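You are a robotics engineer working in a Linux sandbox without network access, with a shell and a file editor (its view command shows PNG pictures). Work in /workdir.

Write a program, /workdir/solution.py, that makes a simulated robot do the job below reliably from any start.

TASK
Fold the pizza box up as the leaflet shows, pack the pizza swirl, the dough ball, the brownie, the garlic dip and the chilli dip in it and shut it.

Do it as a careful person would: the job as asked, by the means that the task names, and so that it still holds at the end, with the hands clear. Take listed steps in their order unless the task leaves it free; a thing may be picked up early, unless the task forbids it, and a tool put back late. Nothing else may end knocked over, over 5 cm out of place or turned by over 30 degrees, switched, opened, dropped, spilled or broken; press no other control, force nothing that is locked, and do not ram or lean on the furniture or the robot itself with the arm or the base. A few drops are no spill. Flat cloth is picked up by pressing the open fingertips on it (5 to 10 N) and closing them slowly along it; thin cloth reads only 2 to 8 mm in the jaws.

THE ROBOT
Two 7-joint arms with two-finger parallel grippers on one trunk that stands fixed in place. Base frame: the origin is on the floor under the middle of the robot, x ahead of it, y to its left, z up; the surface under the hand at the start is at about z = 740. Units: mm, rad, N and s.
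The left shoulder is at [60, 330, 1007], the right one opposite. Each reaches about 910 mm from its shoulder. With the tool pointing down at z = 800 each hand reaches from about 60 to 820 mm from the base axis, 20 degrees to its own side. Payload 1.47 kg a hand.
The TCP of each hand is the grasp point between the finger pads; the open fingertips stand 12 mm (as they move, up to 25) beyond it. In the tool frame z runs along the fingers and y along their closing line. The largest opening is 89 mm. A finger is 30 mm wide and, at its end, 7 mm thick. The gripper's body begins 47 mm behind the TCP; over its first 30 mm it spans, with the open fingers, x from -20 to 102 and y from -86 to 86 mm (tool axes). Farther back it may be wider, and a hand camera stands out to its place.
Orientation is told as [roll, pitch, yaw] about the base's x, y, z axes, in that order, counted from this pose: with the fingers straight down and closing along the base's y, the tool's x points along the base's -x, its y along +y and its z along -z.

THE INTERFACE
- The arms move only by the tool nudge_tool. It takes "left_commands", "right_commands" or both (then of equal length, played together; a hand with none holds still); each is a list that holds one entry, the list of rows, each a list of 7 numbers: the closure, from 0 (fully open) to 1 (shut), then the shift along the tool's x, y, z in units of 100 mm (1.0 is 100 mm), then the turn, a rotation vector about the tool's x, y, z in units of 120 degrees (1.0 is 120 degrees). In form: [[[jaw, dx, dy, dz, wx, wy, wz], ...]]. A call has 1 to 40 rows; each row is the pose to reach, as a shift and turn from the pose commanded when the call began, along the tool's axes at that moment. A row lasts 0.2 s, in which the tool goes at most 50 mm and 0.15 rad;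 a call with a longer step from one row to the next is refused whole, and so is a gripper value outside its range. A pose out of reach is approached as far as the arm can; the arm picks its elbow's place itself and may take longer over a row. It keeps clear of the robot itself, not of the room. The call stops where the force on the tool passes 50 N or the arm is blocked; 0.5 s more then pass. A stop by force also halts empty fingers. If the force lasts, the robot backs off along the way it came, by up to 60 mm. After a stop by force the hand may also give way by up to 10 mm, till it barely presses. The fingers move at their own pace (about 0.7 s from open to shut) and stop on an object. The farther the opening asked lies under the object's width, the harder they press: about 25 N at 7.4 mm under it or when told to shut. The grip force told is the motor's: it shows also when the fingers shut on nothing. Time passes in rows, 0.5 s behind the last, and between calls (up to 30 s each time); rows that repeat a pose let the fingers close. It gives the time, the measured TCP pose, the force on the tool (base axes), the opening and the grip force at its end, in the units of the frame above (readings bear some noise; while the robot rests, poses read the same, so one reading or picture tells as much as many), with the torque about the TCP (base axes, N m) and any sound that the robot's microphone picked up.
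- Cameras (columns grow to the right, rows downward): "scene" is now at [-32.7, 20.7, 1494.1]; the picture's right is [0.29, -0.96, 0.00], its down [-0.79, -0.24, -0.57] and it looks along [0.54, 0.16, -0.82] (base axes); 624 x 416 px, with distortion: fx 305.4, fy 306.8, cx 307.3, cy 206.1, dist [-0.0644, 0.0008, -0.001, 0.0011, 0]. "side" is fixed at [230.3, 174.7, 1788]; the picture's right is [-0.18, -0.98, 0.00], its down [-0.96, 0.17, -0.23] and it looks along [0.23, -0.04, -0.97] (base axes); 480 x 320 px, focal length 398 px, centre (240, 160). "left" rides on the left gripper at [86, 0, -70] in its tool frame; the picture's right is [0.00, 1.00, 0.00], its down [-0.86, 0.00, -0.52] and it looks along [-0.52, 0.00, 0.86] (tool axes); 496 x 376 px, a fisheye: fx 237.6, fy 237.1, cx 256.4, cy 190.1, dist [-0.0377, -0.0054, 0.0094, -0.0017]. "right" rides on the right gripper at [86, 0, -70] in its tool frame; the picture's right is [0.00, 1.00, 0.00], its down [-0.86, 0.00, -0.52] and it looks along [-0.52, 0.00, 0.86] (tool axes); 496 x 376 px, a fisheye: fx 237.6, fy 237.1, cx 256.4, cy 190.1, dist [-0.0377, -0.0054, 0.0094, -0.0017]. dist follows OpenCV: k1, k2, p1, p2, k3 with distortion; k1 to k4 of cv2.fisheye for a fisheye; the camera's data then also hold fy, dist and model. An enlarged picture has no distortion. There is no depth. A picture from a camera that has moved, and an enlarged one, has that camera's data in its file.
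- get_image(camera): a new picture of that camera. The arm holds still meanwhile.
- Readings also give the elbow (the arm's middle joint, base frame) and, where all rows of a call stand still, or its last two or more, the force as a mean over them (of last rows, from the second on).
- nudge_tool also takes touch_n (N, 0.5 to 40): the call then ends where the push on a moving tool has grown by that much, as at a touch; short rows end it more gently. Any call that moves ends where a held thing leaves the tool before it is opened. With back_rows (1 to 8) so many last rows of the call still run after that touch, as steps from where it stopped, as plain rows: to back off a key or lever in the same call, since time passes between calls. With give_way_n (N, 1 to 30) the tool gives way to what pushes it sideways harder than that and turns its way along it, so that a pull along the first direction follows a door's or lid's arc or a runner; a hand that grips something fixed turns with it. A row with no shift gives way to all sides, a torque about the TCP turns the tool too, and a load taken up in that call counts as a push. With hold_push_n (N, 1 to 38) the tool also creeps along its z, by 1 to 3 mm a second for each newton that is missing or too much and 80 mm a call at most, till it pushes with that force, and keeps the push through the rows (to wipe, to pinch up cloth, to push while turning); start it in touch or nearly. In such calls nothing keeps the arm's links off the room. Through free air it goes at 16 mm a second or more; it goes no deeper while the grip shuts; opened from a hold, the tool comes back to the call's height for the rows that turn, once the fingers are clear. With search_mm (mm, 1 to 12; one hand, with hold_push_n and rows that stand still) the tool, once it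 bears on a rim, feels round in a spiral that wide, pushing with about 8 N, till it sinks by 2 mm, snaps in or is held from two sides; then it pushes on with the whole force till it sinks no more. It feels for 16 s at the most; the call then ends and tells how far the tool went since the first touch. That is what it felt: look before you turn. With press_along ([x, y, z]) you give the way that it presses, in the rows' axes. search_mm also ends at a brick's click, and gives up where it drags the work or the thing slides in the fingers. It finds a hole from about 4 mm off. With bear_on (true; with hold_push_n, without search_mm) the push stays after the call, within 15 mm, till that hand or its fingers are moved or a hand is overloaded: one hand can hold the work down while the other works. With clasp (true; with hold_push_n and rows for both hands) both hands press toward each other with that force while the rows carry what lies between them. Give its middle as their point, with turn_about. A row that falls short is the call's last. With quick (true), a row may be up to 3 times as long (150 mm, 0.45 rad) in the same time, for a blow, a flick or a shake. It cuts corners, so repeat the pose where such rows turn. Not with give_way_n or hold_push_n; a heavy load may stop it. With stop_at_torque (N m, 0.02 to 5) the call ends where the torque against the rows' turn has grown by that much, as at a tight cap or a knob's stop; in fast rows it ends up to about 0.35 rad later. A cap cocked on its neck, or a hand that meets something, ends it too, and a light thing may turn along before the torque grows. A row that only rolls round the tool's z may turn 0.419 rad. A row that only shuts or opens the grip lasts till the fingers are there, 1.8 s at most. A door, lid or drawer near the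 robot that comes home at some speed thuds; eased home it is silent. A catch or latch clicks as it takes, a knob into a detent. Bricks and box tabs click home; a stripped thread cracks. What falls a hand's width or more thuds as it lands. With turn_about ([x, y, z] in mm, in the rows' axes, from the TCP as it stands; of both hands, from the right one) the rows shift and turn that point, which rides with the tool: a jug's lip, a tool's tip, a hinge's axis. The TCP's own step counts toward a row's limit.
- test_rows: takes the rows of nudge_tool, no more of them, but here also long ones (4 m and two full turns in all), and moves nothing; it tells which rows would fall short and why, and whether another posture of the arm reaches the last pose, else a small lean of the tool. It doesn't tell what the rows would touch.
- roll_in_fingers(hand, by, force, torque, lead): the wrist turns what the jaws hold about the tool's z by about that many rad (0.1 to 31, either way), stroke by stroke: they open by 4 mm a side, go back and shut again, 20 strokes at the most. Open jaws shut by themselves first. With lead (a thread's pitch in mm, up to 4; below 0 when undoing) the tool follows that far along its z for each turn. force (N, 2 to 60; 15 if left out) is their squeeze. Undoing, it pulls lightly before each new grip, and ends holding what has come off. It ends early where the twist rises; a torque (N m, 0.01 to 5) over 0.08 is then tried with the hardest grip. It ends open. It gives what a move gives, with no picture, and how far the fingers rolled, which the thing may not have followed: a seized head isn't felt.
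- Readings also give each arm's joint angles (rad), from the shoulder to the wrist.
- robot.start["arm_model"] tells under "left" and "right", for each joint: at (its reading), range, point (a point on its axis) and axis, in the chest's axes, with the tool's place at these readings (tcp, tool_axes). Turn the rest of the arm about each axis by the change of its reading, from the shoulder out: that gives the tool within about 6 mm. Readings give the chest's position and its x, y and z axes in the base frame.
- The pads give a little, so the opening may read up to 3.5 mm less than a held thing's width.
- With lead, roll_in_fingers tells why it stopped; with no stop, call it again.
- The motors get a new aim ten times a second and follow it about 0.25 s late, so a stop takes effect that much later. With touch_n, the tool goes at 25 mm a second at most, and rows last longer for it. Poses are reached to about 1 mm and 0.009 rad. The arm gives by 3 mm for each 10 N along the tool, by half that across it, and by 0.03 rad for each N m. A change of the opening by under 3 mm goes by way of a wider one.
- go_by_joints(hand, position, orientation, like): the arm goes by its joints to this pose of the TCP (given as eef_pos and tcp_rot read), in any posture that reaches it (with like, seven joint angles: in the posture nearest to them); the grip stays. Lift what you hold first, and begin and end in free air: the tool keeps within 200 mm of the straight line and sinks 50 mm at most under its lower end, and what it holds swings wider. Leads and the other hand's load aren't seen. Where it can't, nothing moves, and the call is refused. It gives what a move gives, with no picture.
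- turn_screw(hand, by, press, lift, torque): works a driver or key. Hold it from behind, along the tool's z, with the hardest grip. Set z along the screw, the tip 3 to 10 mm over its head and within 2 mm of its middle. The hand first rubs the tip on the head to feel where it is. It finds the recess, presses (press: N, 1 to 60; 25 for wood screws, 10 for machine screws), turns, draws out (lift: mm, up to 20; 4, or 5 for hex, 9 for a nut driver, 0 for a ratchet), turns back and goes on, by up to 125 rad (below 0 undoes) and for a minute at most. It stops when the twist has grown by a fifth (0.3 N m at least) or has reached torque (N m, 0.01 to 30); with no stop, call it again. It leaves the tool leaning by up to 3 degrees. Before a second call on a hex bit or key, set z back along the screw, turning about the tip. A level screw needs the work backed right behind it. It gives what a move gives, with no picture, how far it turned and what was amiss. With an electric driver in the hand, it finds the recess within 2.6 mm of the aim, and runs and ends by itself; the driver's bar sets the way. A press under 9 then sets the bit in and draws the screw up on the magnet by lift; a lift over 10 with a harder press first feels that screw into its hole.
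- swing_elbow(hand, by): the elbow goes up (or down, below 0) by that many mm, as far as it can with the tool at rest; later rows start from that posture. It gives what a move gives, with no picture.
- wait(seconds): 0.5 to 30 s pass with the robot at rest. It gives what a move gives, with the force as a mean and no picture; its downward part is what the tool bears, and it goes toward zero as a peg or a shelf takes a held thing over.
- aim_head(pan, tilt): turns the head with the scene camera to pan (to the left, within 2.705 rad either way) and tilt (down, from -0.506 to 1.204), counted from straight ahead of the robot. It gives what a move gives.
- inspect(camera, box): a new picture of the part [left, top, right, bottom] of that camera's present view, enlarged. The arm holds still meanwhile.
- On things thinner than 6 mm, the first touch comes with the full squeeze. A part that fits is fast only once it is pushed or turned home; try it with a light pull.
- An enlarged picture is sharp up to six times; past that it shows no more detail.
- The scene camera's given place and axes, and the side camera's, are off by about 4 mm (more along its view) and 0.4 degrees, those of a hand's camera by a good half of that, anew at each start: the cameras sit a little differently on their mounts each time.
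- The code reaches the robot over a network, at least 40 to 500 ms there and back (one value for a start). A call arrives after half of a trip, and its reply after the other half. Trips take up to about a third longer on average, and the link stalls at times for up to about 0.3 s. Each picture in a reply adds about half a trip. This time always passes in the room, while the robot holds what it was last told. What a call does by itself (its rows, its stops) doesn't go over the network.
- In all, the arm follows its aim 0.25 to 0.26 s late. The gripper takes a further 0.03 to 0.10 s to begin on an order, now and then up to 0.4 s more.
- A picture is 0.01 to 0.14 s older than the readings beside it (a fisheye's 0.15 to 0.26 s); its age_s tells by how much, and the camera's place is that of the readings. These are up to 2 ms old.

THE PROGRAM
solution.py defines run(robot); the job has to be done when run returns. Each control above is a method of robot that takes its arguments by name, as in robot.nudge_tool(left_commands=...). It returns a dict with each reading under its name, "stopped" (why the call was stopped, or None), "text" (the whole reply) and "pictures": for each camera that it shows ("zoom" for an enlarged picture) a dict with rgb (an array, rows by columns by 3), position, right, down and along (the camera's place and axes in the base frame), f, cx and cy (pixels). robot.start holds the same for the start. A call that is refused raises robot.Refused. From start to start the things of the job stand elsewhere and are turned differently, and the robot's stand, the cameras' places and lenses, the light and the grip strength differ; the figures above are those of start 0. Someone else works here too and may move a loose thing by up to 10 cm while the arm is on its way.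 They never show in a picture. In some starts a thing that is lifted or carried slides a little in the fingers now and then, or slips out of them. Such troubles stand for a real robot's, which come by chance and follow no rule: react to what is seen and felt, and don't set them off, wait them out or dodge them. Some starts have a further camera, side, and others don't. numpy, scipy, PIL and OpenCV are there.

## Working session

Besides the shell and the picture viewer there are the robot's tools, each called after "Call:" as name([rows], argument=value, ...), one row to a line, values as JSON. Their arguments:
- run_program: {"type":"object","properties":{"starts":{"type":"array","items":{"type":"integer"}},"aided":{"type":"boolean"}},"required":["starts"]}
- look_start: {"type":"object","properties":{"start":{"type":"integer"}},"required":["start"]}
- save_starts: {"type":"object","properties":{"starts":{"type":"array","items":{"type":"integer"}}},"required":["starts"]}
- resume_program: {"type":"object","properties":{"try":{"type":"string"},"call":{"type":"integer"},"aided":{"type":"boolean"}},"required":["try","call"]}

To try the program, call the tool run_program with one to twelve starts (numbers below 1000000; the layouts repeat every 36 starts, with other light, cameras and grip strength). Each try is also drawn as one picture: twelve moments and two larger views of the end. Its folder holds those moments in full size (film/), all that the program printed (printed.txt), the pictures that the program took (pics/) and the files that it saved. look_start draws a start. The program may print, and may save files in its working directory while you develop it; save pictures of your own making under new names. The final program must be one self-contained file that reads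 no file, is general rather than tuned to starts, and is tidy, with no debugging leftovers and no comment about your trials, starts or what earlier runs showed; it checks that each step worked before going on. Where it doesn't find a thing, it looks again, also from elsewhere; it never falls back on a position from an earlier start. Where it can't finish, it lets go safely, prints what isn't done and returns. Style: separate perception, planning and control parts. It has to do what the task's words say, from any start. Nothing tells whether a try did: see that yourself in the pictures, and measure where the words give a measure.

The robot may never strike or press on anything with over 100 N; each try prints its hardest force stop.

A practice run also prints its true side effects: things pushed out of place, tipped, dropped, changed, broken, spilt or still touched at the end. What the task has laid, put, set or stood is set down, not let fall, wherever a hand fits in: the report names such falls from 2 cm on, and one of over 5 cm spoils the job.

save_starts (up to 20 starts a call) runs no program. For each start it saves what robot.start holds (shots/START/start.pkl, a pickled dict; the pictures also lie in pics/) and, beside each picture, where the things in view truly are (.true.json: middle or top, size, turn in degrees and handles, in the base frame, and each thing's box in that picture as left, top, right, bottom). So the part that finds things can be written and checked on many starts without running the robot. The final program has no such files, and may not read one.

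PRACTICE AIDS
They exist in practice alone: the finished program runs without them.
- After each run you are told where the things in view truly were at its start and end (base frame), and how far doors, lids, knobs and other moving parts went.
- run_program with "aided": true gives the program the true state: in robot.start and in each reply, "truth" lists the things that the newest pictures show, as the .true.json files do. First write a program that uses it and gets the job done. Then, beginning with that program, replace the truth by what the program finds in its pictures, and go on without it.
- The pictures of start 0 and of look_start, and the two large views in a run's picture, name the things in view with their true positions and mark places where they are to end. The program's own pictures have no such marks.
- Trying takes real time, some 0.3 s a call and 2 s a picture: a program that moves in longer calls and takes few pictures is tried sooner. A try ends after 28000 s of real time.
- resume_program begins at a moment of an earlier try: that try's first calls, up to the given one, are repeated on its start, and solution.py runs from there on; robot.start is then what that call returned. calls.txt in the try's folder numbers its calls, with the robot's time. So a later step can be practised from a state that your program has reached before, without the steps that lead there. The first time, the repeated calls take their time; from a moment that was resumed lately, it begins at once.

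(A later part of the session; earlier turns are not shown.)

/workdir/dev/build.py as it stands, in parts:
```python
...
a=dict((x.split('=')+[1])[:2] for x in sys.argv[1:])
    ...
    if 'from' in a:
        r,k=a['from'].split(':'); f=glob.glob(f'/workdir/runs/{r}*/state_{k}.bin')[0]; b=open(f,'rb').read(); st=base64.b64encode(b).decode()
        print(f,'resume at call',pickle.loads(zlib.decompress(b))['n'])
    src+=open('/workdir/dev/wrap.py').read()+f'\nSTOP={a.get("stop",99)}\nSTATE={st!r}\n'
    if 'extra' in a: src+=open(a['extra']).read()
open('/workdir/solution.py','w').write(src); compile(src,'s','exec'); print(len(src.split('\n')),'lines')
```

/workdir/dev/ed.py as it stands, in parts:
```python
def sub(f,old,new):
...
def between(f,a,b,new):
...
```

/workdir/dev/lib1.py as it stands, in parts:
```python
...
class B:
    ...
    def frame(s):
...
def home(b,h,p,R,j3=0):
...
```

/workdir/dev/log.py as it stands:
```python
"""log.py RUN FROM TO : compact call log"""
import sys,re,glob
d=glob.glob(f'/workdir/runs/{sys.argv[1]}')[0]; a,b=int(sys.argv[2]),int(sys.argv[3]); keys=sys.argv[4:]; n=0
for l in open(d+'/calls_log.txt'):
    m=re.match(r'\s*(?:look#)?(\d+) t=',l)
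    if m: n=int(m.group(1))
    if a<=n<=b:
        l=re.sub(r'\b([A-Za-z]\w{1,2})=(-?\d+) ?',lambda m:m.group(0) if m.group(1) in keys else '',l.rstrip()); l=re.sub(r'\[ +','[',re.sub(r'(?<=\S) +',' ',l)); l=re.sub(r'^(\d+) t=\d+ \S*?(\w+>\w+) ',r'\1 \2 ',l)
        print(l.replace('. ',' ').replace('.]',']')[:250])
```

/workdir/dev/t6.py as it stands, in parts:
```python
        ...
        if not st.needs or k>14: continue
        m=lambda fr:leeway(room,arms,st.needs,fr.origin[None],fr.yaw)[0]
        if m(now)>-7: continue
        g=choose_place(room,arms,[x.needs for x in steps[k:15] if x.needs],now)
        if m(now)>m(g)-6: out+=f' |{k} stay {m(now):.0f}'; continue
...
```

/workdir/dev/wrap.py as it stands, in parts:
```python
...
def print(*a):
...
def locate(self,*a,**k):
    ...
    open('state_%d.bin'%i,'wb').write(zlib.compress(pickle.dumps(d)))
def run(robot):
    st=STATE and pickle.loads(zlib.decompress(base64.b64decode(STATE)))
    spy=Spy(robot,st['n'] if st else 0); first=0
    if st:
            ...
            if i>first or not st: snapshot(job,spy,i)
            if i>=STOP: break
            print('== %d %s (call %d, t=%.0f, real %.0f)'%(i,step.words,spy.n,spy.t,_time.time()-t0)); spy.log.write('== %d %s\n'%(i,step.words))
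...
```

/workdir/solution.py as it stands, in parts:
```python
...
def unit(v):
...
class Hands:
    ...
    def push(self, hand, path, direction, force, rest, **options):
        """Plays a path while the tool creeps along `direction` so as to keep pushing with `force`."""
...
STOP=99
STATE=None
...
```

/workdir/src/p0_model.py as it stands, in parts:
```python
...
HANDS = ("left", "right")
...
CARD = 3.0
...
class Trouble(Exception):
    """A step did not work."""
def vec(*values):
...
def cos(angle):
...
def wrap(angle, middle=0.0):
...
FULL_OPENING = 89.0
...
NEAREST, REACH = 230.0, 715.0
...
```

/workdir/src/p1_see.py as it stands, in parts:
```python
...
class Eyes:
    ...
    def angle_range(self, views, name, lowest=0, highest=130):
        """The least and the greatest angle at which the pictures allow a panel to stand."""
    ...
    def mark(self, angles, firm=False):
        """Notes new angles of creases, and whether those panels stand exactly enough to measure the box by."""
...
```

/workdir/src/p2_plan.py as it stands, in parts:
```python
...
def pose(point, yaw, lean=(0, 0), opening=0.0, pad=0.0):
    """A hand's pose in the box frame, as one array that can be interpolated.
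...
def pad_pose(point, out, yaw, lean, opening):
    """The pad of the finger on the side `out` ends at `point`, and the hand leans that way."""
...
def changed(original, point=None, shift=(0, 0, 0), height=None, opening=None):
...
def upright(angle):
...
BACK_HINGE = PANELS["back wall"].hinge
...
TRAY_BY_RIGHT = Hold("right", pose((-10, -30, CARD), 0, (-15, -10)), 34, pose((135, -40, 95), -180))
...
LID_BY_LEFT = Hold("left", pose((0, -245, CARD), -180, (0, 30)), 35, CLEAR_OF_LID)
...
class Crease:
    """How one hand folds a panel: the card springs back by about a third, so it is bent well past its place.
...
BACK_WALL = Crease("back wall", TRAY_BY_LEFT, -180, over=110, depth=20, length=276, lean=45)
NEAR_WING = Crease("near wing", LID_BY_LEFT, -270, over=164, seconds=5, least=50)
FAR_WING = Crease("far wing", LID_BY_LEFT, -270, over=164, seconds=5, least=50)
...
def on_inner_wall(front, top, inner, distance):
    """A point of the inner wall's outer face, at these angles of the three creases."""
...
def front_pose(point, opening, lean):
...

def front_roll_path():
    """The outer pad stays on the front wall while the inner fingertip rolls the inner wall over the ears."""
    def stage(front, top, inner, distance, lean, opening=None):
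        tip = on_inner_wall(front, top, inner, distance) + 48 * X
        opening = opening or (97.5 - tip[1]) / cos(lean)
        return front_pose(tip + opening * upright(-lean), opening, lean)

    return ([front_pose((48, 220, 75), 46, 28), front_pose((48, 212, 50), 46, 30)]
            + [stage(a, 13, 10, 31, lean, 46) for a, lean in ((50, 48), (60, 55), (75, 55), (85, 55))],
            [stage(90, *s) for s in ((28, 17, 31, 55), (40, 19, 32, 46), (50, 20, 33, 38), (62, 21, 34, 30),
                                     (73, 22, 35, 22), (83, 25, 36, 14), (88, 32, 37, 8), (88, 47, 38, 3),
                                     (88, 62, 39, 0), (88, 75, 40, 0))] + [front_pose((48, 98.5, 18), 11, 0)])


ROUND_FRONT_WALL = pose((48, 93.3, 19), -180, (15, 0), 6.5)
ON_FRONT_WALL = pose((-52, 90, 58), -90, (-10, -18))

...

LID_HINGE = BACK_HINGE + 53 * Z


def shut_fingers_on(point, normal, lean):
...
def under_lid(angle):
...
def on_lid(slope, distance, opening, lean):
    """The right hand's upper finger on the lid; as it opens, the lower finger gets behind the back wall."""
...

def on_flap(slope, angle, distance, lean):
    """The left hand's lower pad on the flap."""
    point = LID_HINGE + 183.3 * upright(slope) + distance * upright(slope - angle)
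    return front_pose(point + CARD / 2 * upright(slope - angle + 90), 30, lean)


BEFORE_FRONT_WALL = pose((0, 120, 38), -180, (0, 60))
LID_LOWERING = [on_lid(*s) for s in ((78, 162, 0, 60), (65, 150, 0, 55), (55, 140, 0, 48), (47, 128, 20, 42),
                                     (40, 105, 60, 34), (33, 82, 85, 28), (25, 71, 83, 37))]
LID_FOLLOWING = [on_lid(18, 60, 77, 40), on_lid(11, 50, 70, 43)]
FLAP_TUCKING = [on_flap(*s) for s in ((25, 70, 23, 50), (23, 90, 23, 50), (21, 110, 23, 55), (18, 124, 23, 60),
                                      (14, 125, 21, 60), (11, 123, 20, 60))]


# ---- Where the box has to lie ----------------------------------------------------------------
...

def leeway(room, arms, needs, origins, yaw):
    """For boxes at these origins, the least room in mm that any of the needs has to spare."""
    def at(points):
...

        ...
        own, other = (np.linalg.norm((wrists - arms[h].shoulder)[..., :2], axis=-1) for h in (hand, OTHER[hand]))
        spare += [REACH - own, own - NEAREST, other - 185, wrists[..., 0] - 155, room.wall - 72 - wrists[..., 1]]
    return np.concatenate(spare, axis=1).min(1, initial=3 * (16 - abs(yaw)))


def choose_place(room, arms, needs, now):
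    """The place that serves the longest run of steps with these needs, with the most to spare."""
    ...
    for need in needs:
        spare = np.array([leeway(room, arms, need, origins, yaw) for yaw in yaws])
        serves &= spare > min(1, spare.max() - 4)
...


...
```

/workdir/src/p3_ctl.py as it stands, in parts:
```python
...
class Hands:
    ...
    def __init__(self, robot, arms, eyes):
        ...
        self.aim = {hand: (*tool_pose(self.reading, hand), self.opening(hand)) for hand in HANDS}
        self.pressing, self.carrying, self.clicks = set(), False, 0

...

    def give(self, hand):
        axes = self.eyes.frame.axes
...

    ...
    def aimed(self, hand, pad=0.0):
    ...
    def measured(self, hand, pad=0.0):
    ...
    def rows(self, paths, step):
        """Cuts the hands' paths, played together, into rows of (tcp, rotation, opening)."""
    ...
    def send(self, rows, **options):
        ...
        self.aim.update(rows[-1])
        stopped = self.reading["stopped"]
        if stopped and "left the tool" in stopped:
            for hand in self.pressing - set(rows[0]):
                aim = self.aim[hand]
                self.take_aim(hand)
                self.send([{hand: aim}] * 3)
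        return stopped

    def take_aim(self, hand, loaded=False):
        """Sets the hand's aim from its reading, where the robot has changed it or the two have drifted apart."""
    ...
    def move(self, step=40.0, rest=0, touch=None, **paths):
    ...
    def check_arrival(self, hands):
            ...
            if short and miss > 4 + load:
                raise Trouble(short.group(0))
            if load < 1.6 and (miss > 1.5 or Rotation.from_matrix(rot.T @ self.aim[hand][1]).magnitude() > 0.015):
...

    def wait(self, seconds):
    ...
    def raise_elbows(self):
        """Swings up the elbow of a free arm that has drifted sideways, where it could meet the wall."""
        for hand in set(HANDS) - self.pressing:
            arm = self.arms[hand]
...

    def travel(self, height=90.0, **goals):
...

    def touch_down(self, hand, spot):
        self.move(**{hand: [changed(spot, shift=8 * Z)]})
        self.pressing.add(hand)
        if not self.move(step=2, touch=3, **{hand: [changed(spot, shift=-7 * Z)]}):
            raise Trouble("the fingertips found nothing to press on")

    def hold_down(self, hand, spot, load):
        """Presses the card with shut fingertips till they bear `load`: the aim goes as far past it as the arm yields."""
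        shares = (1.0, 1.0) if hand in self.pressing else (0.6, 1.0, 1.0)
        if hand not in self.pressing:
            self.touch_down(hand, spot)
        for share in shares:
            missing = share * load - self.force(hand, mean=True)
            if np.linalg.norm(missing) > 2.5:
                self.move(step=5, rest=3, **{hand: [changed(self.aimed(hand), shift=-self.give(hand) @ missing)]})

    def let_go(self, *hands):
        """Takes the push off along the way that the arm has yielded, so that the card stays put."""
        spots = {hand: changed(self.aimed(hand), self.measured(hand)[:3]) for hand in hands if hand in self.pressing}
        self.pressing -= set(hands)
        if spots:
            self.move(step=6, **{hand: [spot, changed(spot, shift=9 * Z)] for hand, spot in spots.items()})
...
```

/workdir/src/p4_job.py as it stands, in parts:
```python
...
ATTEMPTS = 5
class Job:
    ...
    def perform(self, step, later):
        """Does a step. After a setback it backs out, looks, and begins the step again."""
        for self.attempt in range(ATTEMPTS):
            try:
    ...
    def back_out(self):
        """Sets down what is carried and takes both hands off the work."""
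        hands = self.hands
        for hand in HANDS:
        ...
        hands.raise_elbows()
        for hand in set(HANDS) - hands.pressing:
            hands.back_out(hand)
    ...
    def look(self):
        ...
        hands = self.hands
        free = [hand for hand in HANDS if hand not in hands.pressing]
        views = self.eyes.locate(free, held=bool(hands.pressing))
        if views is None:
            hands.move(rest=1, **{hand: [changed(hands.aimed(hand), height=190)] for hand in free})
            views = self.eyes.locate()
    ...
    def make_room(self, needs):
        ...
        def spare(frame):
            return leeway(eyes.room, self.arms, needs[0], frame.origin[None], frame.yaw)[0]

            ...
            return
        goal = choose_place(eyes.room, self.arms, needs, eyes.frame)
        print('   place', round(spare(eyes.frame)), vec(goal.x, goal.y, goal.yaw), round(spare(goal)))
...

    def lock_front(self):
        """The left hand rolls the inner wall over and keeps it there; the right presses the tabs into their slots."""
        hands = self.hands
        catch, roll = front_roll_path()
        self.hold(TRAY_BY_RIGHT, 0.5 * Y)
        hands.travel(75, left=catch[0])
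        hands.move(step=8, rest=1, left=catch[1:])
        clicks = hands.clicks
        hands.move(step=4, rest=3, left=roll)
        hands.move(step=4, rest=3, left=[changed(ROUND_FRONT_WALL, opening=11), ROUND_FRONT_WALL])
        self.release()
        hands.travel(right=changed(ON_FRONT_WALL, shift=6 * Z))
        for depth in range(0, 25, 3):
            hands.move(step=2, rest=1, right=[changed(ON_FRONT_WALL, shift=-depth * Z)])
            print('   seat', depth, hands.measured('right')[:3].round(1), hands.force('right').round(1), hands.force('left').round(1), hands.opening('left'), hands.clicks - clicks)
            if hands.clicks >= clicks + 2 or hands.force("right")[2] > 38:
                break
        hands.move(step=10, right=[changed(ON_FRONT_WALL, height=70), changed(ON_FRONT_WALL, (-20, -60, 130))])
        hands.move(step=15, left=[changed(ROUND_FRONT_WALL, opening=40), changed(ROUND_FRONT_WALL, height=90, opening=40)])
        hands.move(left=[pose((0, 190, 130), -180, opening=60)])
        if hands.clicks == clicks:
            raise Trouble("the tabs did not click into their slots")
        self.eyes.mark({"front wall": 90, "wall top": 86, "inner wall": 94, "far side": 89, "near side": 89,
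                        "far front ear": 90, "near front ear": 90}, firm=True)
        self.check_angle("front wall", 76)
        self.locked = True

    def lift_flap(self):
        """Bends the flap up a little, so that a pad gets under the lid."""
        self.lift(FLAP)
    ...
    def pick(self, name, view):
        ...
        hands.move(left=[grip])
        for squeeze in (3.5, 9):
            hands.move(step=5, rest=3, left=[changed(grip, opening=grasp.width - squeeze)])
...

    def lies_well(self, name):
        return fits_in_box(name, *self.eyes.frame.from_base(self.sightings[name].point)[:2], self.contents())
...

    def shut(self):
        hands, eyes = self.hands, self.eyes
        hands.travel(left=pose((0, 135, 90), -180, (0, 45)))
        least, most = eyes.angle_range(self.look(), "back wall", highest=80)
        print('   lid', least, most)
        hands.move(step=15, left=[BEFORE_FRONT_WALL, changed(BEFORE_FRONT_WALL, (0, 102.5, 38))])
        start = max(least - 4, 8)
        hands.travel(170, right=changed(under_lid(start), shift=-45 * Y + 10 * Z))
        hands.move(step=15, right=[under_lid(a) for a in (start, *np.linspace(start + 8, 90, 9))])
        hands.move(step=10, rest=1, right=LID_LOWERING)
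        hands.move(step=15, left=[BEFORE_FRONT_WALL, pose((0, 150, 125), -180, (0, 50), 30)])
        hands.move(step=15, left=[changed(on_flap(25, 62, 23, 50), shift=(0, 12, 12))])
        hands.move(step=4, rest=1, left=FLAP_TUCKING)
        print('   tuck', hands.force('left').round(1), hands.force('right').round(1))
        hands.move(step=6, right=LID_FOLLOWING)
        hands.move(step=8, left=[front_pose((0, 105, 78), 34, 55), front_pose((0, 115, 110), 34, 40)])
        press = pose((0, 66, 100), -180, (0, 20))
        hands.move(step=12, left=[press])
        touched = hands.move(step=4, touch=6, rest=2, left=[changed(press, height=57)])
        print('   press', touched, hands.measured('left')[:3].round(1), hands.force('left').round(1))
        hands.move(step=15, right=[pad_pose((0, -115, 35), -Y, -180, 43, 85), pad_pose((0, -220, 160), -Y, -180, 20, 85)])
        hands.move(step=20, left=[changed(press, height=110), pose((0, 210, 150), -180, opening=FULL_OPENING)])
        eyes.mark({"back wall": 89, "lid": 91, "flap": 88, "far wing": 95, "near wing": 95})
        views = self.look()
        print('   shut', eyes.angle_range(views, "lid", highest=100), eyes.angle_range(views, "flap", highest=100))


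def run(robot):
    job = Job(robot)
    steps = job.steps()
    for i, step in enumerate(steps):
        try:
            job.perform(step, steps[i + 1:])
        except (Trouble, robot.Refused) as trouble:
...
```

```bash
cd /workdir; cp -r src dev/src_062; cat > /tmp/e.py <<'E'
exec(open('/workdir/dev/ed.py').read())
# ---- front wall
between('p2_plan','def front_roll_path():','ROUND_FRONT_WALL =','''def front_roll_path():
    """The outer pad stays at the front wall while the inner fingertip rolls the inner wall over the ears."""
    def stage(front, top, inner, distance, lean, opening=None):
        tip = on_inner_wall(front, top, inner, distance) + 48 * X
        opening = opening or (97.5 - tip[1]) / cos(lean)
        return front_pose(tip + opening * upright(-lean), opening, lean)

    return ([front_pose((48, 220, 75), 46, 28), front_pose((48, 212, 46), 46, 30)]
            + [stage(a, 13, 10, 26, lean, 46) for a, lean in ((50, 48), (60, 55), (75, 55), (85, 55))],
            [stage(90, *s) for s in ((28, 17, 26, 55, 44), (40, 19, 26, 46, 42), (50, 20, 27, 38), (62, 21, 29, 30),
                                     (73, 22, 33, 22), (83, 25, 38, 14), (88, 32, 42, 8), (88, 47, 44, 3), (88, 66, 45, 0))])


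FRONT_SQUEEZING = [front_pose((48, 98.5, 13), 33, 0), front_pose((48, 98.5, 15), 22, 0), front_pose((48, 98.5, 22), 6.5, 0)]
''')
sub('p2_plan','ROUND_FRONT_WALL = pose((48, 93.3, 19), -180, (15, 0), 6.5)','ROUND_FRONT_WALL = pose((48, 93.3, 23), -180, (15, 0), 6.5)')
sub('p2_plan','ON_FRONT_WALL = pose((-52, 90, 58), -90, (-10, -18))','ON_FRONT_WALL = pose((-52, 90, 57), -90, (-10, -18))')
between('p4_job','    def lock_front(self):','        self.eyes.mark({"front wall": 90','''    def lock_front(self):
        """The left hand rolls the inner wall over and keeps it there; the right presses the tabs into their slots."""
        hands, clicks = self.hands, self.hands.clicks
        catch, roll = front_roll_path()
        self.hold(TRAY_BY_RIGHT, 0.5 * Y)
        hands.travel(75, left=catch[0])
        hands.move(step=8, rest=1, left=catch[1:])
        hands.move(step=4, left=roll)
        for _ in range(4):
            hands.move(step=3, rest=6, left=FRONT_SQUEEZING)
            if hands.opening("left") < 12:
                break
        else:
            raise Trouble("the inner wall does not go down")
        hands.move(step=4, rest=1, left=[ROUND_FRONT_WALL, changed(ROUND_FRONT_WALL, shift=-7 * Z)])
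        self.release()
        hands.travel(right=changed(ON_FRONT_WALL, shift=12 * Z))
        hands.touch_down("right", ON_FRONT_WALL)
        for force in (16, 26, 33, 38, 42, 44, 44):
            if hands.clicks < clicks + 2:
                hands.press("right", force * Z + 2 * Y)
                print('   seat', force, hands.measured('right')[:3].round(1), hands.force('right').round(1), hands.force('left').round(1), hands.opening('left'), hands.clicks - clicks)
        hands.let_go("right")
        hands.move(right=[changed(ON_FRONT_WALL, height=75), changed(ON_FRONT_WALL, (-20, -60, 130))])
        hands.move(step=15, left=[changed(ROUND_FRONT_WALL, opening=40), changed(ROUND_FRONT_WALL, height=90, opening=40)])
        hands.move(left=[pose((0, 190, 130), -180, opening=60)])
        if hands.clicks == clicks:
            raise Trouble("the tabs did not click into their slots")
''')
between('p3_ctl','    def touch_down(self, hand, spot):','    def let_go(self','''    def touch_down(self, hand, spot):
        self.move(**{hand: [changed(spot, shift=8 * Z)]})
        self.pressing[hand] = 3 * Z
        if not self.move(step=2, touch=3, **{hand: [changed(spot, shift=-7 * Z)]}):
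            raise Trouble("the fingertips found nothing to press on")

    def press(self, hand, load):
        """Presses on with shut fingertips so that they bear `load`: the aim goes as far past the card as the arm yields."""
        self.pressing[hand] = load
        missing = load - self.force(hand, mean=True)
        if np.linalg.norm(missing) > 2.5:
            self.move(step=5, rest=3, **{hand: [changed(self.aimed(hand), shift=-self.give(hand) @ missing)]})

    def hold_down(self, hand, spot, load):
        if hand not in self.pressing:
            self.touch_down(hand, spot)
            self.press(hand, 0.6 * load)
        self.press(hand, load)
        self.press(hand, load)

''')
sub('p3_ctl','''        self.pressing -= set(hands)
''','''        self.pressing = {hand: load for hand, load in self.pressing.items() if hand not in hands}
''')
sub('p3_ctl','self.pressing, self.carrying, self.clicks = set(), False, 0','self.pressing, self.carrying, self.clicks = {}, False, 0')
sub('p3_ctl','''        stopped = self.reading["stopped"]
        if stopped and "left the tool" in stopped:
            for hand in self.pressing - set(rows[0]):
                aim = self.aim[hand]
                self.take_aim(hand)
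                self.send([{hand: aim}] * 3)
        return stopped
''','''        stopped = self.reading["stopped"]
        if stopped and "left the tool" in stopped:
            for hand in self.pressing.keys() - rows[0].keys():
                load = self.pressing[hand]
                self.take_aim(hand, loaded=True)
                self.press(hand, 0.6 * load)
                self.press(hand, load)
        return stopped
''')
sub('p3_ctl','for hand in set(HANDS) - self.pressing:','for hand in self.free():')
sub('p3_ctl','''    def give(self, hand):''','''    def free(self):
        return [hand for hand in HANDS if hand not in self.pressing]

    def give(self, hand):''')
sub('p4_job','for hand in set(HANDS) - hands.pressing:','for hand in hands.free():')
sub('p4_job','''        free = [hand for hand in HANDS if hand not in hands.pressing]
        views = self.eyes.locate(free, held''','''        views = self.eyes.locate(hands.free(), held''')
sub('p4_job','height=190)] for hand in free})','height=190)] for hand in hands.free()})')
# ---- pick
between('p4_job','        for squeeze in (3.5, 9):','    def lies_well','''        hands.move(step=5, rest=4, left=[changed(grip, opening=grasp.width - 5.5)])
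        print('     grip', hands.opening('left'), hands.reading["left_finger_force"], hands.force('left').round(1))
        if hands.reading["left_finger_force"] < 3:
            raise Trouble(f"the {name} is not between the fingers")
        hands.carrying = True
        return grasp

''')
# ---- shut
between('p2_plan','def on_flap(slope','BEFORE_FRONT_WALL =','''def on_flap(slope, angle, distance, lean):
    """The left hand's lower pad on the flap."""
    point = LID_HINGE + 183.3 * upright(slope) + distance * upright(slope - angle)
    return front_pose(point + CARD / 2 * upright(slope - angle + 90), 30, lean)


def on_lid_end(height, opening, lean):
    """The left hand's upper fingertip on the lid, near the flap."""
    return front_pose(vec(0, 66, height) + opening * upright(-lean), opening, lean)


''')
sub('p2_plan','''(14, 125, 21, 60), (11, 123, 20, 60))]
''','''(14, 125, 21, 60), (11, 123, 20, 60))]
LID_PRESSING = [on_lid_end(*s) for s in ((90, 27, 60), (83, 24, 60), (79, 28, 38), (76, 36, 20), (72, 52, 12))]
''')
between('p4_job','    def shut(self):','def run(robot)','''    def shut(self):
        """The right hand brings the lid over; the left steadies the box, tucks the flap in and presses the lid home."""
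        hands, eyes = self.hands, self.eyes
        hands.travel(250 if "lid" in self.lifted else 90, left=pose((0, 135, 90), -180, (0, 45)))
        views = self.look()
        start = 66 if "lid" in self.lifted else max(eyes.angle_range(views, "back wall", highest=80)[0] - 4, 8)
        hands.move(step=15, left=[BEFORE_FRONT_WALL, changed(BEFORE_FRONT_WALL, (0, 102.5, 38))])
        hands.travel(170, right=changed(under_lid(start), shift=-45 * Y + 10 * Z))
        self.lifted.add("lid")
        eyes.mark({"back wall": 50, "lid": 50})
        hands.move(step=15, right=[under_lid(a) for a in np.linspace(start, 90, 10)])
        hands.move(step=10, rest=1, right=LID_LOWERING)
        hands.move(step=15, left=[BEFORE_FRONT_WALL, pose((0, 150, 125), -180, (0, 50), 30)])
        hands.move(step=15, left=[changed(on_flap(25, 62, 23, 50), shift=(0, 12, 12))])
        hands.move(step=4, left=FLAP_TUCKING + LID_PRESSING[:2])
        hands.move(step=4, left=LID_PRESSING[2:])
        hands.move(step=3, touch=6, left=[on_lid_end(48, 52, 12)])
        height = hands.measured("left", pad=1)[2]
        print('   press', height, hands.force('left').round(1))
        hands.move(step=15, right=OFF_LID)
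        hands.move(step=10, left=[on_lid_end(80, 52, 12), on_lid_end(110, 52, 12)])
        hands.move(left=[pose((0, 190, 150), -180, opening=FULL_OPENING)])
        if height > SHUT_HEIGHT + 4:
            raise Trouble("the lid does not go down")
        hands.wait(3)
        eyes.mark({"back wall": 88, "lid": 93, "flap": 87, "far wing": 95, "near wing": 95})
        views = self.look()
        print('   shut', eyes.angle_range(views, "lid", highest=100), eyes.angle_range(views, "flap", highest=100))
        if eyes.angle_range(views, "lid", highest=100)[0] < 84:
            raise Trouble("the lid does not stay down")


''')
sub('p2_plan','LID_FOLLOWING = [on_lid(18, 60, 77, 40), on_lid(11, 50, 70, 43)]\n','OFF_LID = [pad_pose((0, -125, 45), -Y, -180, 37, 85), pad_pose((0, -220, 160), -Y, -180, 20, 85)]\n')
sub('p2_plan','LID_HINGE = BACK_HINGE + 53 * Z\n','LID_HINGE = BACK_HINGE + 53 * Z\nSHUT_HEIGHT = 56.0\n')
# ---- reach
sub('p2_plan','NEAR_WING = Crease("near wing", LID_BY_LEFT, -270, over=164, seconds=5, least=50)','NEAR_WING = Crease("near wing", LID_BY_LEFT, -270, over=164, seconds=5, least=50, lean=13)')
sub('p2_plan','def leeway(room, arms, needs, origins, yaw):\n    """For boxes at these origins, the least room in mm that any of the needs has to spare."""','def leeway(room, arms, needs, origins, yaw, misses):\n    """For boxes at these origins, the least room in mm that any of the needs has to spare.\n\n    Each of the `misses`, poses that a hand has failed to reach, asks for more to spare in reach.\n    """')
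sub('p2_plan','''        spare += [REACH - own, own - NEAREST, other - 185, wrists[..., 0] - 155, room.wall - 72 - wrists[..., 1]]
''','''        reach = np.min([REACH - own, own - NEAREST, other - 185, wrists[..., 0] - 155], 0)
        spare += [(reach - 50 * misses) / (1 + misses), room.wall - 72 - wrists[..., 1]]
''')
sub('p2_plan','def choose_place(room, arms, needs, now):','def choose_place(room, arms, needs, now, misses):')
sub('p2_plan','leeway(room, arms, need, origins, yaw) for yaw','leeway(room, arms, need, origins, yaw, misses) for yaw')
sub('p4_job','frame.origin[None], frame.yaw)[0]','frame.origin[None], frame.yaw, hands.misses)[0]')
sub('p4_job','choose_place(eyes.room, self.arms, needs, eyes.frame)','choose_place(eyes.room, self.arms, needs, eyes.frame, hands.misses)')
sub('p3_ctl','self.pressing, self.carrying, self.clicks = {}, False, 0','self.pressing, self.carrying, self.clicks, self.misses = {}, False, 0, 0')
sub('p3_ctl','''                raise Trouble(short.group(0))''','''                self.misses += 1
                raise Trouble(short.group(0))''')
sub('p4_job','''        for self.attempt in range(ATTEMPTS):''','''        self.hands.misses = 0
        for self.attempt in range(ATTEMPTS):''')
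sub('dev/t6.py','fr.origin[None],fr.yaw)[0]','fr.origin[None],fr.yaw,0)[0]')
sub('dev/t6.py','if x.needs],now)','if x.needs],now,0)')
# ---- multi-state resume
sub('dev/build.py','''        r,k=a['from'].split(':'); f=glob.glob(f'/workdir/runs/{r}*/state_{k}.bin')[0]; b=open(f,'rb').read(); st=base64.b64encode(b).decode()
        print(f,'resume at call',pickle.loads(zlib.decompress(b))['n'])''','''        st=[]
        for item in a['from'].split(','):
            r,k=item.split(':'); f=f'/workdir/runs/{r}/state_{k}.bin'; b=open(f,'rb').read(); st.append(base64.b64encode(b).decode())
            print(f,'resume at call',pickle.loads(zlib.decompress(b))['n'])''')
sub('dev/wrap.py','''    st=STATE and pickle.loads(zlib.decompress(base64.b64decode(STATE)))
''','''    st=STATE and min((pickle.loads(zlib.decompress(base64.b64decode(x))) for x in STATE),key=lambda d:abs(d['reading']['t']-robot.start['t']))
    if st and isinstance(st['hands']['pressing'],set): st['hands']['pressing']={h:33*Z for h in st['hands']['pressing']}
''')
E
cat dev/ed.py; python /tmp/e.py && python dev/build.py stop=9 from=062_start2:8,062_start12:8
```

```text
def sub(f,old,new):
    p=f'/workdir/src/{f}.py' if '/' not in f else '/workdir/'+f; s=open(p).read(); assert s.count(old)==1,(s.count(old),old); open(p,'w').write(s.replace(old,new))
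def between(f,a,b,new):
    p=f'/workdir/src/{f}.py' if '/' not in f else '/workdir/'+f; s=open(p).read(); assert s.count(a)==1,(s.count(a),a); i=s.index(a); j=s.index(b,i+1) if b else len(s); open(p,'w').write(s[:i]+new+s[j:])
/workdir/runs/062_start2/state_8.bin resume at call 161
/workdir/runs/062_start12/state_8.bin resume at call 209
1806 lines
```

```bash
cd /workdir; python - <<'E'
exec(open('/workdir/dev/ed.py').read())
sub('dev/wrap.py','if i>=STOP: break','if first<STOP<=i: break')
E
python dev/build.py stop=9 from=062_start2:8,062_start12:8,062_start18:19
```

```text
/workdir/runs/062_start2/state_8.bin resume at call 161
/workdir/runs/062_start12/state_8.bin resume at call 209
/workdir/runs/062_start18/state_19.bin resume at call 459
1806 lines
```

Call:
resume_program(try="062_start2", call=161, aided=true)

```text
start 2: the program ran to its end; ended at 340 s after 21 calls; force stops 0; side effects: none; picture: runs/064_start2/film.png
truly, at the start (base frame, mm): pizza box middle [477.0, 122.0, 741.0], turned -178.0 degrees; pizza swirl middle [456.0, 439.0, 761.0], turned 77.0 degrees; pizza box inside top [477.0, 121.0, 743.0], turned -178.0 degrees; dough ball middle [549.0, 418.0, 764.0], turned 117.0 degrees; brownie middle [642.0, 397.0, 760.0], turned 85.0 degrees; garlic dip middle [519.0, 504.0, 762.0], turned -103.0 degrees; chilli dip middle [613.0, 483.0, 762.0], turned -83.0 degrees; pizza box back wall middle [481.0, -1.0, 741.0], turned to -0.0 degrees (shut 90.0, open 0.0); pizza box right back ear middle [363.0, -4.0, 741.0], turned to 0.0 degrees (shut 90.0, open 0.0); pizza box lid middle [484.0, -119.0, 741.0], turned to 0.0 degrees (shut 90.0, open 0.0); pizza box left back ear middle [599.0, 3.0, 741.0], turned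 to 0.0 degrees (shut 90.0, open 0.0); pizza box right side middle [359.0, 119.0, 741.0], turned to 0.0 degrees (shut 90.0, open 0.0); pizza box right lid wing middle [377.0, -126.0, 741.0], turned to 0.0 degrees (shut 90.0, open 0.0); pizza box left side middle [595.0, 126.0, 741.0], turned to 0.0 degrees (shut 90.0, open 0.0); pizza box left lid wing middle [592.0, -119.0, 741.0], turned to 0.0 degrees (shut 90.0, open 0.0); white serving board middle [558.0, 457.0, 745.0], turned -103.0 degrees
truly, at the end (base frame, mm): pizza box middle [481.0, 122.0, 742.0], turned -178.0 degrees; pizza swirl middle [456.0, 439.0, 761.0], turned 77.0 degrees; pizza box inside top [481.0, 120.0, 743.0], turned -178.0 degrees; dough ball middle [549.0, 418.0, 764.0], turned 117.0 degrees; brownie middle [642.0, 397.0, 760.0], turned 85.0 degrees; garlic dip middle [519.0, 504.0, 762.0], turned -103.0 degrees; chilli dip middle [613.0, 483.0, 762.0], turned -83.0 degrees; pizza box right back ear middle [422.0, 27.0, 768.0], turned to 91.2 degrees (shut 90.0, open 0.0); pizza box wall top middle [478.0, 215.0, 795.0], turned to 81.6 degrees (shut 90.0, open 0.0); pizza box front wall middle [478.0, 219.0, 768.0], turned to 89.5 degrees (shut 90.0, open 0.0); pizza box right side middle [390.0, 119.0, 768.0], turned to 90.1 degrees (shut 90.0, open 0.0); pizza box left back ear middle [546.0, 30.0, 768.0], turned to 87.5 degrees (shut 90.0, open 0.0); pizza box inner wall middle [478.0, 212.0, 769.0], turned to 97.5 degrees (shut 90.0, open 0.0); pizza box back wall middle [485.0, -1.0, 742.0], turned to -0.0 degrees (shut 90.0, open 0.0); pizza box right front ear middle [416.0, 213.0, 768.0], turned to 89.6 degrees (shut 90.0, open 0.0); pizza box left front ear middle [540.0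, 217.0, 768.0], turned to 89.6 degrees (shut 90.0, open 0.0)
truly, parts that move: pizza box back wall turns from 90 (shut) to 0 (open) degrees: -0 at the start, -0 to 0.3 on the way, -0 at the end; pizza box right back ear turns from 90 (shut) to 0 (open) degrees: 0 at the start, -56.1 to 156.7 on the way, 91.2 at the end; pizza box lid turns from 90 (shut) to 0 (open) degrees: 0 at the start, -0.2 to 0 on the way, -0 at the end; pizza box left back ear turns from 90 (shut) to 0 (open) degrees: 0 at the start, -69.7 to 154.8 on the way, 87.5 at the end; pizza box right side turns from 90 (shut) to 0 (open) degrees: 0 at the start, 0 to 154.1 on the way, 90.1 at the end; pizza box right lid wing turns from 90 (shut) to 0 (open) degrees: 0 at the start, 0 to 0 on the way, 0 at the end; pizza box left side turns from 90 (shut) to 0 (open) degrees: 0 at the start, 0 to 158.4 on the way, 90.2 at the end; pizza box left lid wing turns from 90 (shut) to 0 (open) degrees: 0 at the start, 0 to 0 on the way, 0 at the end
END t=339 Fs=90 Ns=90 Ffe=90 Nfe=90 Fbe=88 Nbe=91 f1=90 f2=82 f3=98
```

Call:
resume_program(try="062_start12", call=209, aided=true)

```text
start 12: the program ran to its end; ended at 630 s after 137 calls; force stops 0; side effects: none; picture: runs/065_start12/film.png
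truly, at the start (base frame, mm): pizza box middle [509.0, 207.0, 741.0], turned 144.0 degrees; pizza swirl middle [439.0, 454.0, 761.0], turned 101.0 degrees; pizza box inside top [508.0, 205.0, 743.0], turned 144.0 degrees; dough ball middle [532.0, 472.0, 764.0], turned 141.0 degrees; brownie middle [625.0, 490.0, 760.0], turned 109.0 degrees; garlic dip middle [470.0, 539.0, 762.0], turned -79.0 degrees; chilli dip middle [564.0, 558.0, 762.0], turned -59.0 degrees; pizza box lid middle [367.0, 11.0, 741.0], turned to -0.0 degrees (shut 90.0, open 0.0); pizza box back wall middle [437.0, 107.0, 741.0], turned to -0.0 degrees (shut 90.0, open 0.0); pizza box left lid wing middle [452.0, -55.0, 741.0], turned to 0.0 degrees (shut 90.0, open 0.0); pizza box right lid wing middle [278.0, 72.0, 741.0], turned to 0.0 degrees (shut 90.0, open 0.0); pizza box right front ear middle [486.0, 375.0, 741.0], turned to -0.0 degrees (shut 90.0, open 0.0); pizza box left back ear middle [532.0, 38.0, 741.0], turned to 0.0 degrees (shut 90.0, open 0.0); pizza box lid flap middle [300.0, -80.0, 741.0], turned to 0.0 degrees (shut 90.0, open 0.0); pizza box right back ear middle [342.0, 177.0, 741.0], turned to 0.0 degrees (shut 90.0, open 0.0); pizza box right side middle [414.0, 276.0, 741.0], turned to 0.0 degrees (shut 90.0, open 0.0)
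truly, at the end (base frame, mm): pizza box middle [484.0, 188.0, 742.0], turned 169.0 degrees; pizza swirl middle [439.0, 454.0, 761.0], turned 101.0 degrees; pizza box inside top [483.0, 187.0, 743.0], turned 169.0 degrees; dough ball middle [532.0, 472.0, 764.0], turned 141.0 degrees; brownie middle [625.0, 490.0, 760.0], turned 109.0 degrees; garlic dip middle [470.0, 539.0, 762.0], turned -79.0 degrees; chilli dip middle [564.0, 558.0, 762.0], turned -59.0 degrees; pizza box wall top middle [501.0, 280.0, 795.0], turned to 76.6 degrees (shut 90.0, open 0.0); pizza box right front ear middle [439.0, 292.0, 769.0], turned to 89.6 degrees (shut 90.0, open 0.0); pizza box left front ear middle [562.0, 269.0, 768.0], turned to 89.6 degrees (shut 90.0, open 0.0); pizza box inner wall middle [500.0, 276.0, 770.0], turned to 102.4 degrees (shut 90.0, open 0.0); pizza box front wall middle [501.0, 283.0, 768.0], turned to 89.6 degrees (shut 90.0, open 0.0); pizza box right side middle [393.0, 205.0, 768.0], turned to 88.7 degrees (shut 90.0, open 0.0); pizza box left side middle [574.0, 171.0, 768.0], turned to 89.4 degrees (shut 90.0, open 0.0); pizza box right back ear middle [405.0, 108.0, 769.0], turned to 88.8 degrees (shut 90.0, open 0.0); pizza box left back ear middle [528.0, 84.0, 768.0], turned to 88.6 degrees (shut 90.0, open 0.0)
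truly, parts that move: pizza box lid turns from 90 (shut) to 0 (open) degrees: -0 at the start, -0.2 to 0.1 on the way, 0 at the end; pizza box back wall turns from 90 (shut) to 0 (open) degrees: -0 at the start, -0.1 to 0.7 on the way, 0 at the end; pizza box left lid wing turns from 90 (shut) to 0 (open) degrees: 0 at the start, 0 to 0.1 on the way, 0.1 at the end; pizza box right lid wing turns from 90 (shut) to 0 (open) degrees: 0 at the start, 0 to 0.3 on the way, 0.2 at the end; pizza box right front ear turns from 90 (shut) to 0 (open) degrees: -0 at the start, -54.7 to 154.8 on the way, 89.6 at the end; pizza box left back ear turns from 90 (shut) to 0 (open) degrees: 0 at the start, -68.8 to 151 on the way, 88.6 at the end; pizza box lid flap turns from 90 (shut) to 0 (open) degrees: 0 at the start, 0 to 0 on the way, 0 at the end; pizza box right back ear turns from 90 (shut) to 0 (open) degrees: 0 at the start, -54.7 to 151.7 on the way, 88.8 at the end
lock the front wall over the ears: stopped in row 5 (right hand): the arm was blocked; the com
lock the front wall over the ears: stopped in row 5 (right hand): the arm was blocked; the com
lock the front wall over the ears: stopped in row 5 (right hand): the arm was blocked; the com
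lock the front wall over the ears: stopped in row 5 (right hand): the arm was blocked; the com
FAILED call 340 Trouble('stopped in row 5 (right hand): the arm was blocked; the commanded pose is now the measured one') @ perform:1344 > lock_front:1541 > press:1186 > move:1122 Fs=89 Ns=89 Ffe=90 Nfe=90 Fbe=89 Nbe=89 f1=90 f2=77 f3=103
```

```bash
cd /workdir; for r in 064_start2 065_start12; do python dev/log.py $r 0 999 f1 f2 f3 | sed 's/ e[-0-9,]*//g; s/| R(still).*F\[[^]]*\]//' | cut -c1-150 | head -32; done
```

```text
== 8 lock the front wall over thears
163 hold_down>press | R n4 [-10.3 -30.1 6.9] y-0 l[-17 -12] w0.0 F[0.7 -3.6 32.5] f1=42 f2=6 f3=20
164 lock_front>travel | L n3 [48 200.8 85.2] y-180 l[-0 28] w45.8 F[0.2 0.1 0 ]  f1=42 f2=6 f3=20
165 perform>lock_front | L n18 [48.1 107.5 66.9] y-180 l[-0 55] w45.8 F[-0.4 0.6 -1.2]  f1=84 f2=7 f3=22
166 perform>lock_front | L n21 [50.2 84.1 18.6] y-180 l[-0 -0] w28.9 F[0.1 2.7 6.6]  f1=90 f2=97 f3=54
167 perform>lock_front | L n12 [46.2 96.2 17.4] y-179 l[0 0] w9.6 F[-1.7 -1.4 -10.7]  f1=90 f2=71 f3=109
168 perform>lock_front | L n5 [48.4 95.2 19 ] y-180 l[15 -0] w9.6 F[-9 3.7 5.2]  f1=90 f2=71 f3=109
169 release>let_go | R n7 [-11.1 -30 15.7] y0 l[-15 -10] w0.0 F[-0.3 -0.1 -0.2] f1=90 f2=72 f3=108
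170 lock_front>release | R n2 [-10.3 -29.9 95.2] y0 l[-15 -10] w0.0 F[-0.6 0.1 -0.2] f1=90 f2=72 f3=108
171 lock_front>travel | R n16 [-53.6 89.6 70.2] y-89 l[-10 -18] w0.0 F[0.8 -0.4 -0.4] f1=90 f2=72 f3=108
172 lock_front>touch_down | R n1 [-52.1 88.5 64.3] y-90 l[-10 -18] w0.0 F[0.1 1.1 -0.2] f1=90 f2=72 f3=108
173 lock_front>touch_down | R n8 [-52.1 89.7 58 ] y-90 l[-10 -18] w0.0 F[0.4 -0.3 1.9] f1=90 f2=73 f3=108
      ! stopped in row 6 (right hand): the force on the tool changed by as much as was asked; the commanded pose now lies on the row's line, as far al
174 lock_front>press | R n7 [-52.3 89.2 56.4] y-90 l[-11 -19] w0.0 F[-0.4 1.7 14.2] f1=90 f2=79 f3=101
175 lock_front>press | R n6 [-52.3 88.8 55.7] y-90 l[-11 -20] w0.0 F[-1.2 2.5 25.8] f1=90 f2=82 f3=99
      ! heard: click, click
176 lock_front>let_go | R n7 [-51 89.3 66.4] y-90 l[-10 -18] w0.0 F[-0.7 0.6 0.3] f1=90 f2=82 f3=98
177 perform>lock_front | R n6 [-19.6 -61.2 129 ] y-90 l[-10 -18] w0.0 F[0 0.9 -0.3] f1=90 f2=82 f3=98
178 perform>lock_front | L n8 [50.4 94.1 93 ] y-180 l[14 0] w40.5 F[-0.4 0.3 -0.4] f1=90 f2=82 f3=98
179 perform>lock_front | L n3 [0.1 189.9 129.8] y-180 l[-0 0] w59.5 F[1.3 -0.3 0.3] f1=90 f2=82 f3=98
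  look#182 t=339 [481.1 121.7 1.9] moved [3.6 0.4 0.2]rr [0.1 -0.3 -0.1] tilt 0 f1=90 f2=82 f3=98
== 8 lock the front wall over thears
211 hold_down>press | R n4 [-10.3 -30.3 6.6] y1 l[-16 -12] w0.0 F[-0.7 -1.4 34.7] f1=42 f2=7 f3=18
212 lock_front>travel | L n3 [47.9 199.9 86.1] y-180 l[0 28] w46.2 F[-0.8 -0 0.8]  f1=42 f2=7 f3=18
213 perform>lock_front | L n18 [48.6 107.5 68.4] y-180 l[0 55] w46.2 F[0.4 1.1 0.2]  f1=84 f2=9 f3=21
214 perform>lock_front | L n21 [50.8 84.7 19.1] y-180 l[-0 0] w29.6 F[0.7 3.9 5.2]  f1=90 f2=69 f3=82
215 perform>lock_front | L n12 [47.1 96.3 16.7] y-180 l[0 0] w9.1 F[4.4 3 -9 ]  f1=90 f2=69 f3=111
216 perform>lock_front | L n5 [45.9 96.3 18.7] y-180 l[15 0] w9.1 F[-7.4 5.3 9.8]  f1=90 f2=66 f3=114
217 release>let_go | R n7 [-13.6 -30.8 14.6] y1 l[-15 -10] w0.0 F[-1.1 0.1 0.5] f1=90 f2=66 f3=114
218 lock_front>release | R n3 [-12.9 -31.6 95.6] y1 l[-15 -10] w0.0 F[0.2 0.4 -0.3] f1=90 f2=66 f3=114
219 lock_front>travel | R n16 [-51.3 90.7 70.9] y-90 l[-10 -18] w0.0 F[0.6 -0.7 0.1] f1=90 f2=66 f3=114
220 lock_front>touch_down | R n1 [-51.8 89.6 64.1] y-90 l[-10 -18] w0.0 F[0.8 0.2 -0.4] f1=90 f2=66 f3=114
221 lock_front>touch_down | R n8 [-52 89.2 58.6] y-90 l[-10 -18] w0.0 F[-0.1 -1.2 2.1] f1=90 f2=66 f3=114
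      ! stopped in row 6 (right hand): the force on the tool changed by as much as was asked; the commanded pose now lies on the row's line, as far al
222 lock_front>press | R n7 [-52.1 88.2 57.3] y-90 l[-10 -19] w0.0 F[-0.2 2.9 13.5] f1=90 f2=66 f3=114
223 lock_front>press | R n6 [-52.2 88.3 57 ] y-90 l[-11 -21] w0.0 F[0.6 0.5 26.2] f1=90 f2=69 f3=111
224 lock_front>press | R n5 [-52 87.6 55.9] y-90 l[-11 -21] w0.0 F[-0.4 -1.2 1.9] f1=90 f2=81 f3=100
      ! heard: click, click
      ! stopped in row 5 (right hand): the arm was blocked; the commanded pose is now the measured one
225 back_out>back_out | L n13 [57.4 94.7 108.7] y-180 l[15 -0] w21.6 F[-0.2 0.7 -0.1]  f1=90 f2=80 f3=100
226 release>let_go | R n3 [-51.9 88.4 65.4] y-90 l[-11 -21] w0.0 F[-0.4 0.1 0.2] f1=90 f2=80 f3=100
227 back_out>release | R n1 [-51.8 89.2 95.3] y-90 l[-11 -21] w0.0 F[1.2 -0.2 -0.5] f1=90 f2=80 f3=100
  look#230 t=408 [474 189.6 -9.6] moved [2 -0.5 -0.4]rr [-0 -1.4 0.4] tilt 0 f1=90 f2=80 f3=100
231 hold>travel | L n6 [134.6 -38.6 95 ] y-180 l[0 -0] w0.0 F[0.9 0.2 -0.3] f1=90 f2=80 f3=100
232 hover>travel | R n16 [-9.5 -29.1 90.7] y-0 l[-15 -10] w0.0 F[-1 -0.3 -0.3] f1=90 f2=80 f3=100
  look#235 t=416 [473.7 189.9 -9.6] moved [-0.2 0.3 0 ]rr [-0.3 -1.1 0.4] tilt 0 f1=90 f2=80 f3=100
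236 lock_front>hold | R n3 [-9.1 -29.4 30.3] y-0 l[-15 -10] w0.0 F[-0.2 0.2 0.9] f1=90 f2=80 f3=100
237 hold_down>touch_down | R n1 [-11.3 -29.6 10.1] y-0 l[-15 -10] w0.0 F[0 0.9 0.4] f1=90 f2=80 f3=100
238 hold_down>touch_down | R n8 [-9.4 -30 7.7] y-0 l[-15 -10] w0.0 F[0.2 -0.3 1 ] f1=90 f2=80 f3=100
      ! stopped in row 5 (right hand): the force on the tool changed by as much as was asked; the commanded pose now lies on the row's line, as far al
239 hold_down>press | R n7 [-9.6 -30 6.4] y-0 l[-15 -11] w0.0 F[0.8 -1.1 18.3] f1=90 f2=80 f3=100
240 hold_down>press | R n6 [-9.6 -30.1 6.4] y-0 l[-16 -12] w0.0 F[1.8 -2.6 32.5] f1=90 f2=80 f3=100
241 lock_front>travel | L n9 [47.3 198.5 85.9] y-180 l[0 28] w46.5 F[0.6 1.3 0.1]  f1=90 f2=80 f3=100
```

```bash
cd /workdir; grep -h "blocked" -B1 runs/065_start12/calls_log.txt | cut -c1-200 | head -12; grep seat runs/065_start12/out.txt; cat > /tmp/e.py <<'E'
exec(open('/workdir/dev/ed.py').read())
between('p4_job','        for force in (16, 26, 33, 38, 42, 44, 44):','        hands.let_go("right")','''        for force in (18, 28, 34, 38, 38):
            if hands.clicks < 2:
                creep = unit(-hands.give("right") @ Z)
                hands.push("right", [hands.aimed("right")], creep, min(38, -force * creep[2]), 7)
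                print('   seat', force, creep.round(2), hands.measured('right')[:3].round(1), hands.force('right').round(1), hands.force('left').round(1), hands.opening('left'), hands.clicks)
''')
sub('p4_job','hands, clicks = self.hands, self.hands.clicks','hands = self.hands')
sub('p4_job','if hands.clicks == clicks:','if hands.clicks < 2:')
E
python /tmp/e.py; sed -i 's/if hands.clicks < 2:\n                creep/XX/' src/p4_job.py; python dev/build.py stop=9 from=062_start12:8; python - <<'E'
s=open('/workdir/solution.py').read()
s=s.replace("            if hands.clicks < 2:\n                creep","            if True:\n                creep")
open('/workdir/solution.py','w').write(s)
E
```

```text
      ! heard: click, click
      ! stopped in row 5 (right hand): the arm was blocked; the commanded pose is now the measured one
--
253 t=458 perform>lock_front>press | R n5 [-53.1  88.2  57. ] y-90 l[-11. -21.] w0.0 F[-1.4 -1.7  1.6] e196,-136,1184 Fs=90 Ns=89 Ffe=90 Nfe=90 Fbe=89 Nbe=89 f1=90 f2=79 f3=102
      ! stopped in row 5 (right hand): the arm was blocked; the commanded pose is now the measured one
--
282 t=514 perform>lock_front>press | R n5 [-52.6  89.9  57.1] y-90 l[-11. -21.] w0.0 F[-0.9 -1.1  1.5] e203,-137,1184 Fs=89 Ns=89 Ffe=90 Nfe=90 Fbe=89 Nbe=89 f1=90 f2=80 f3=100
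      ! stopped in row 5 (right hand): the arm was blocked; the commanded pose is now the measured one
--
311 t=571 perform>lock_front>press | R n5 [-51.3  88.9  56.6] y-90 l[-11. -22.] w0.0 F[-0.9 -0.9  2.2] e212,-142,1184 Fs=89 Ns=89 Ffe=90 Nfe=90 Fbe=89 Nbe=89 f1=90 f2=77 f3=103
      ! stopped in row 5 (right hand): the arm was blocked; the commanded pose is now the measured one
--
   seat 16 [-52.1  88.2  57.3] [-0.2  2.9 13.5] [ 0.3 -0.9  0.2] 9.1 0
   seat 26 [-52.2  88.3  57. ] [ 0.6  0.5 26.2] [ 0.1  0.3 -1.2] 9.1 0
   seat 16 [-53.1  89.1  57.6] [ 0.5  1.8 14.1] [ 0.6 -1.3  0.6] 9.7 0
   seat 26 [-53.   88.8  57.4] [-1.3  0.7 25.8] [ 0.2 -1.5  0. ] 9.4 0
   seat 16 [-52.8  90.9  57.6] [ 0.4  1.6 15.3] [ 0.6  0.5 -0.8] 9.6 0
   seat 26 [-53.   90.5  57.7] [ 0.6  1.6 25.2] [ 0.7  0.  -0.9] 9.1 0
   seat 16 [-51.1  89.5  56.7] [-1.9  1.7 16.8] [ 0.9  0.2 -0.7] 9.3 0
   seat 26 [-51.2  89.5  56.7] [-0.1  1.4 24.1] [ 1.6 -0.2 -0.8] 9.3 0
   seat 16 [-52.7  89.   57.3] [ 1.4  1.9 14.7] [ 0.3 -0.3  0.3] 9.5 0
   seat 26 [-52.9  89.   57.1] [-0.5  2.6 25. ] [ 0.9 -1.3  0.5] 9.5 0
/workdir/runs/062_start12/state_8.bin resume at call 209
1807 lines
```

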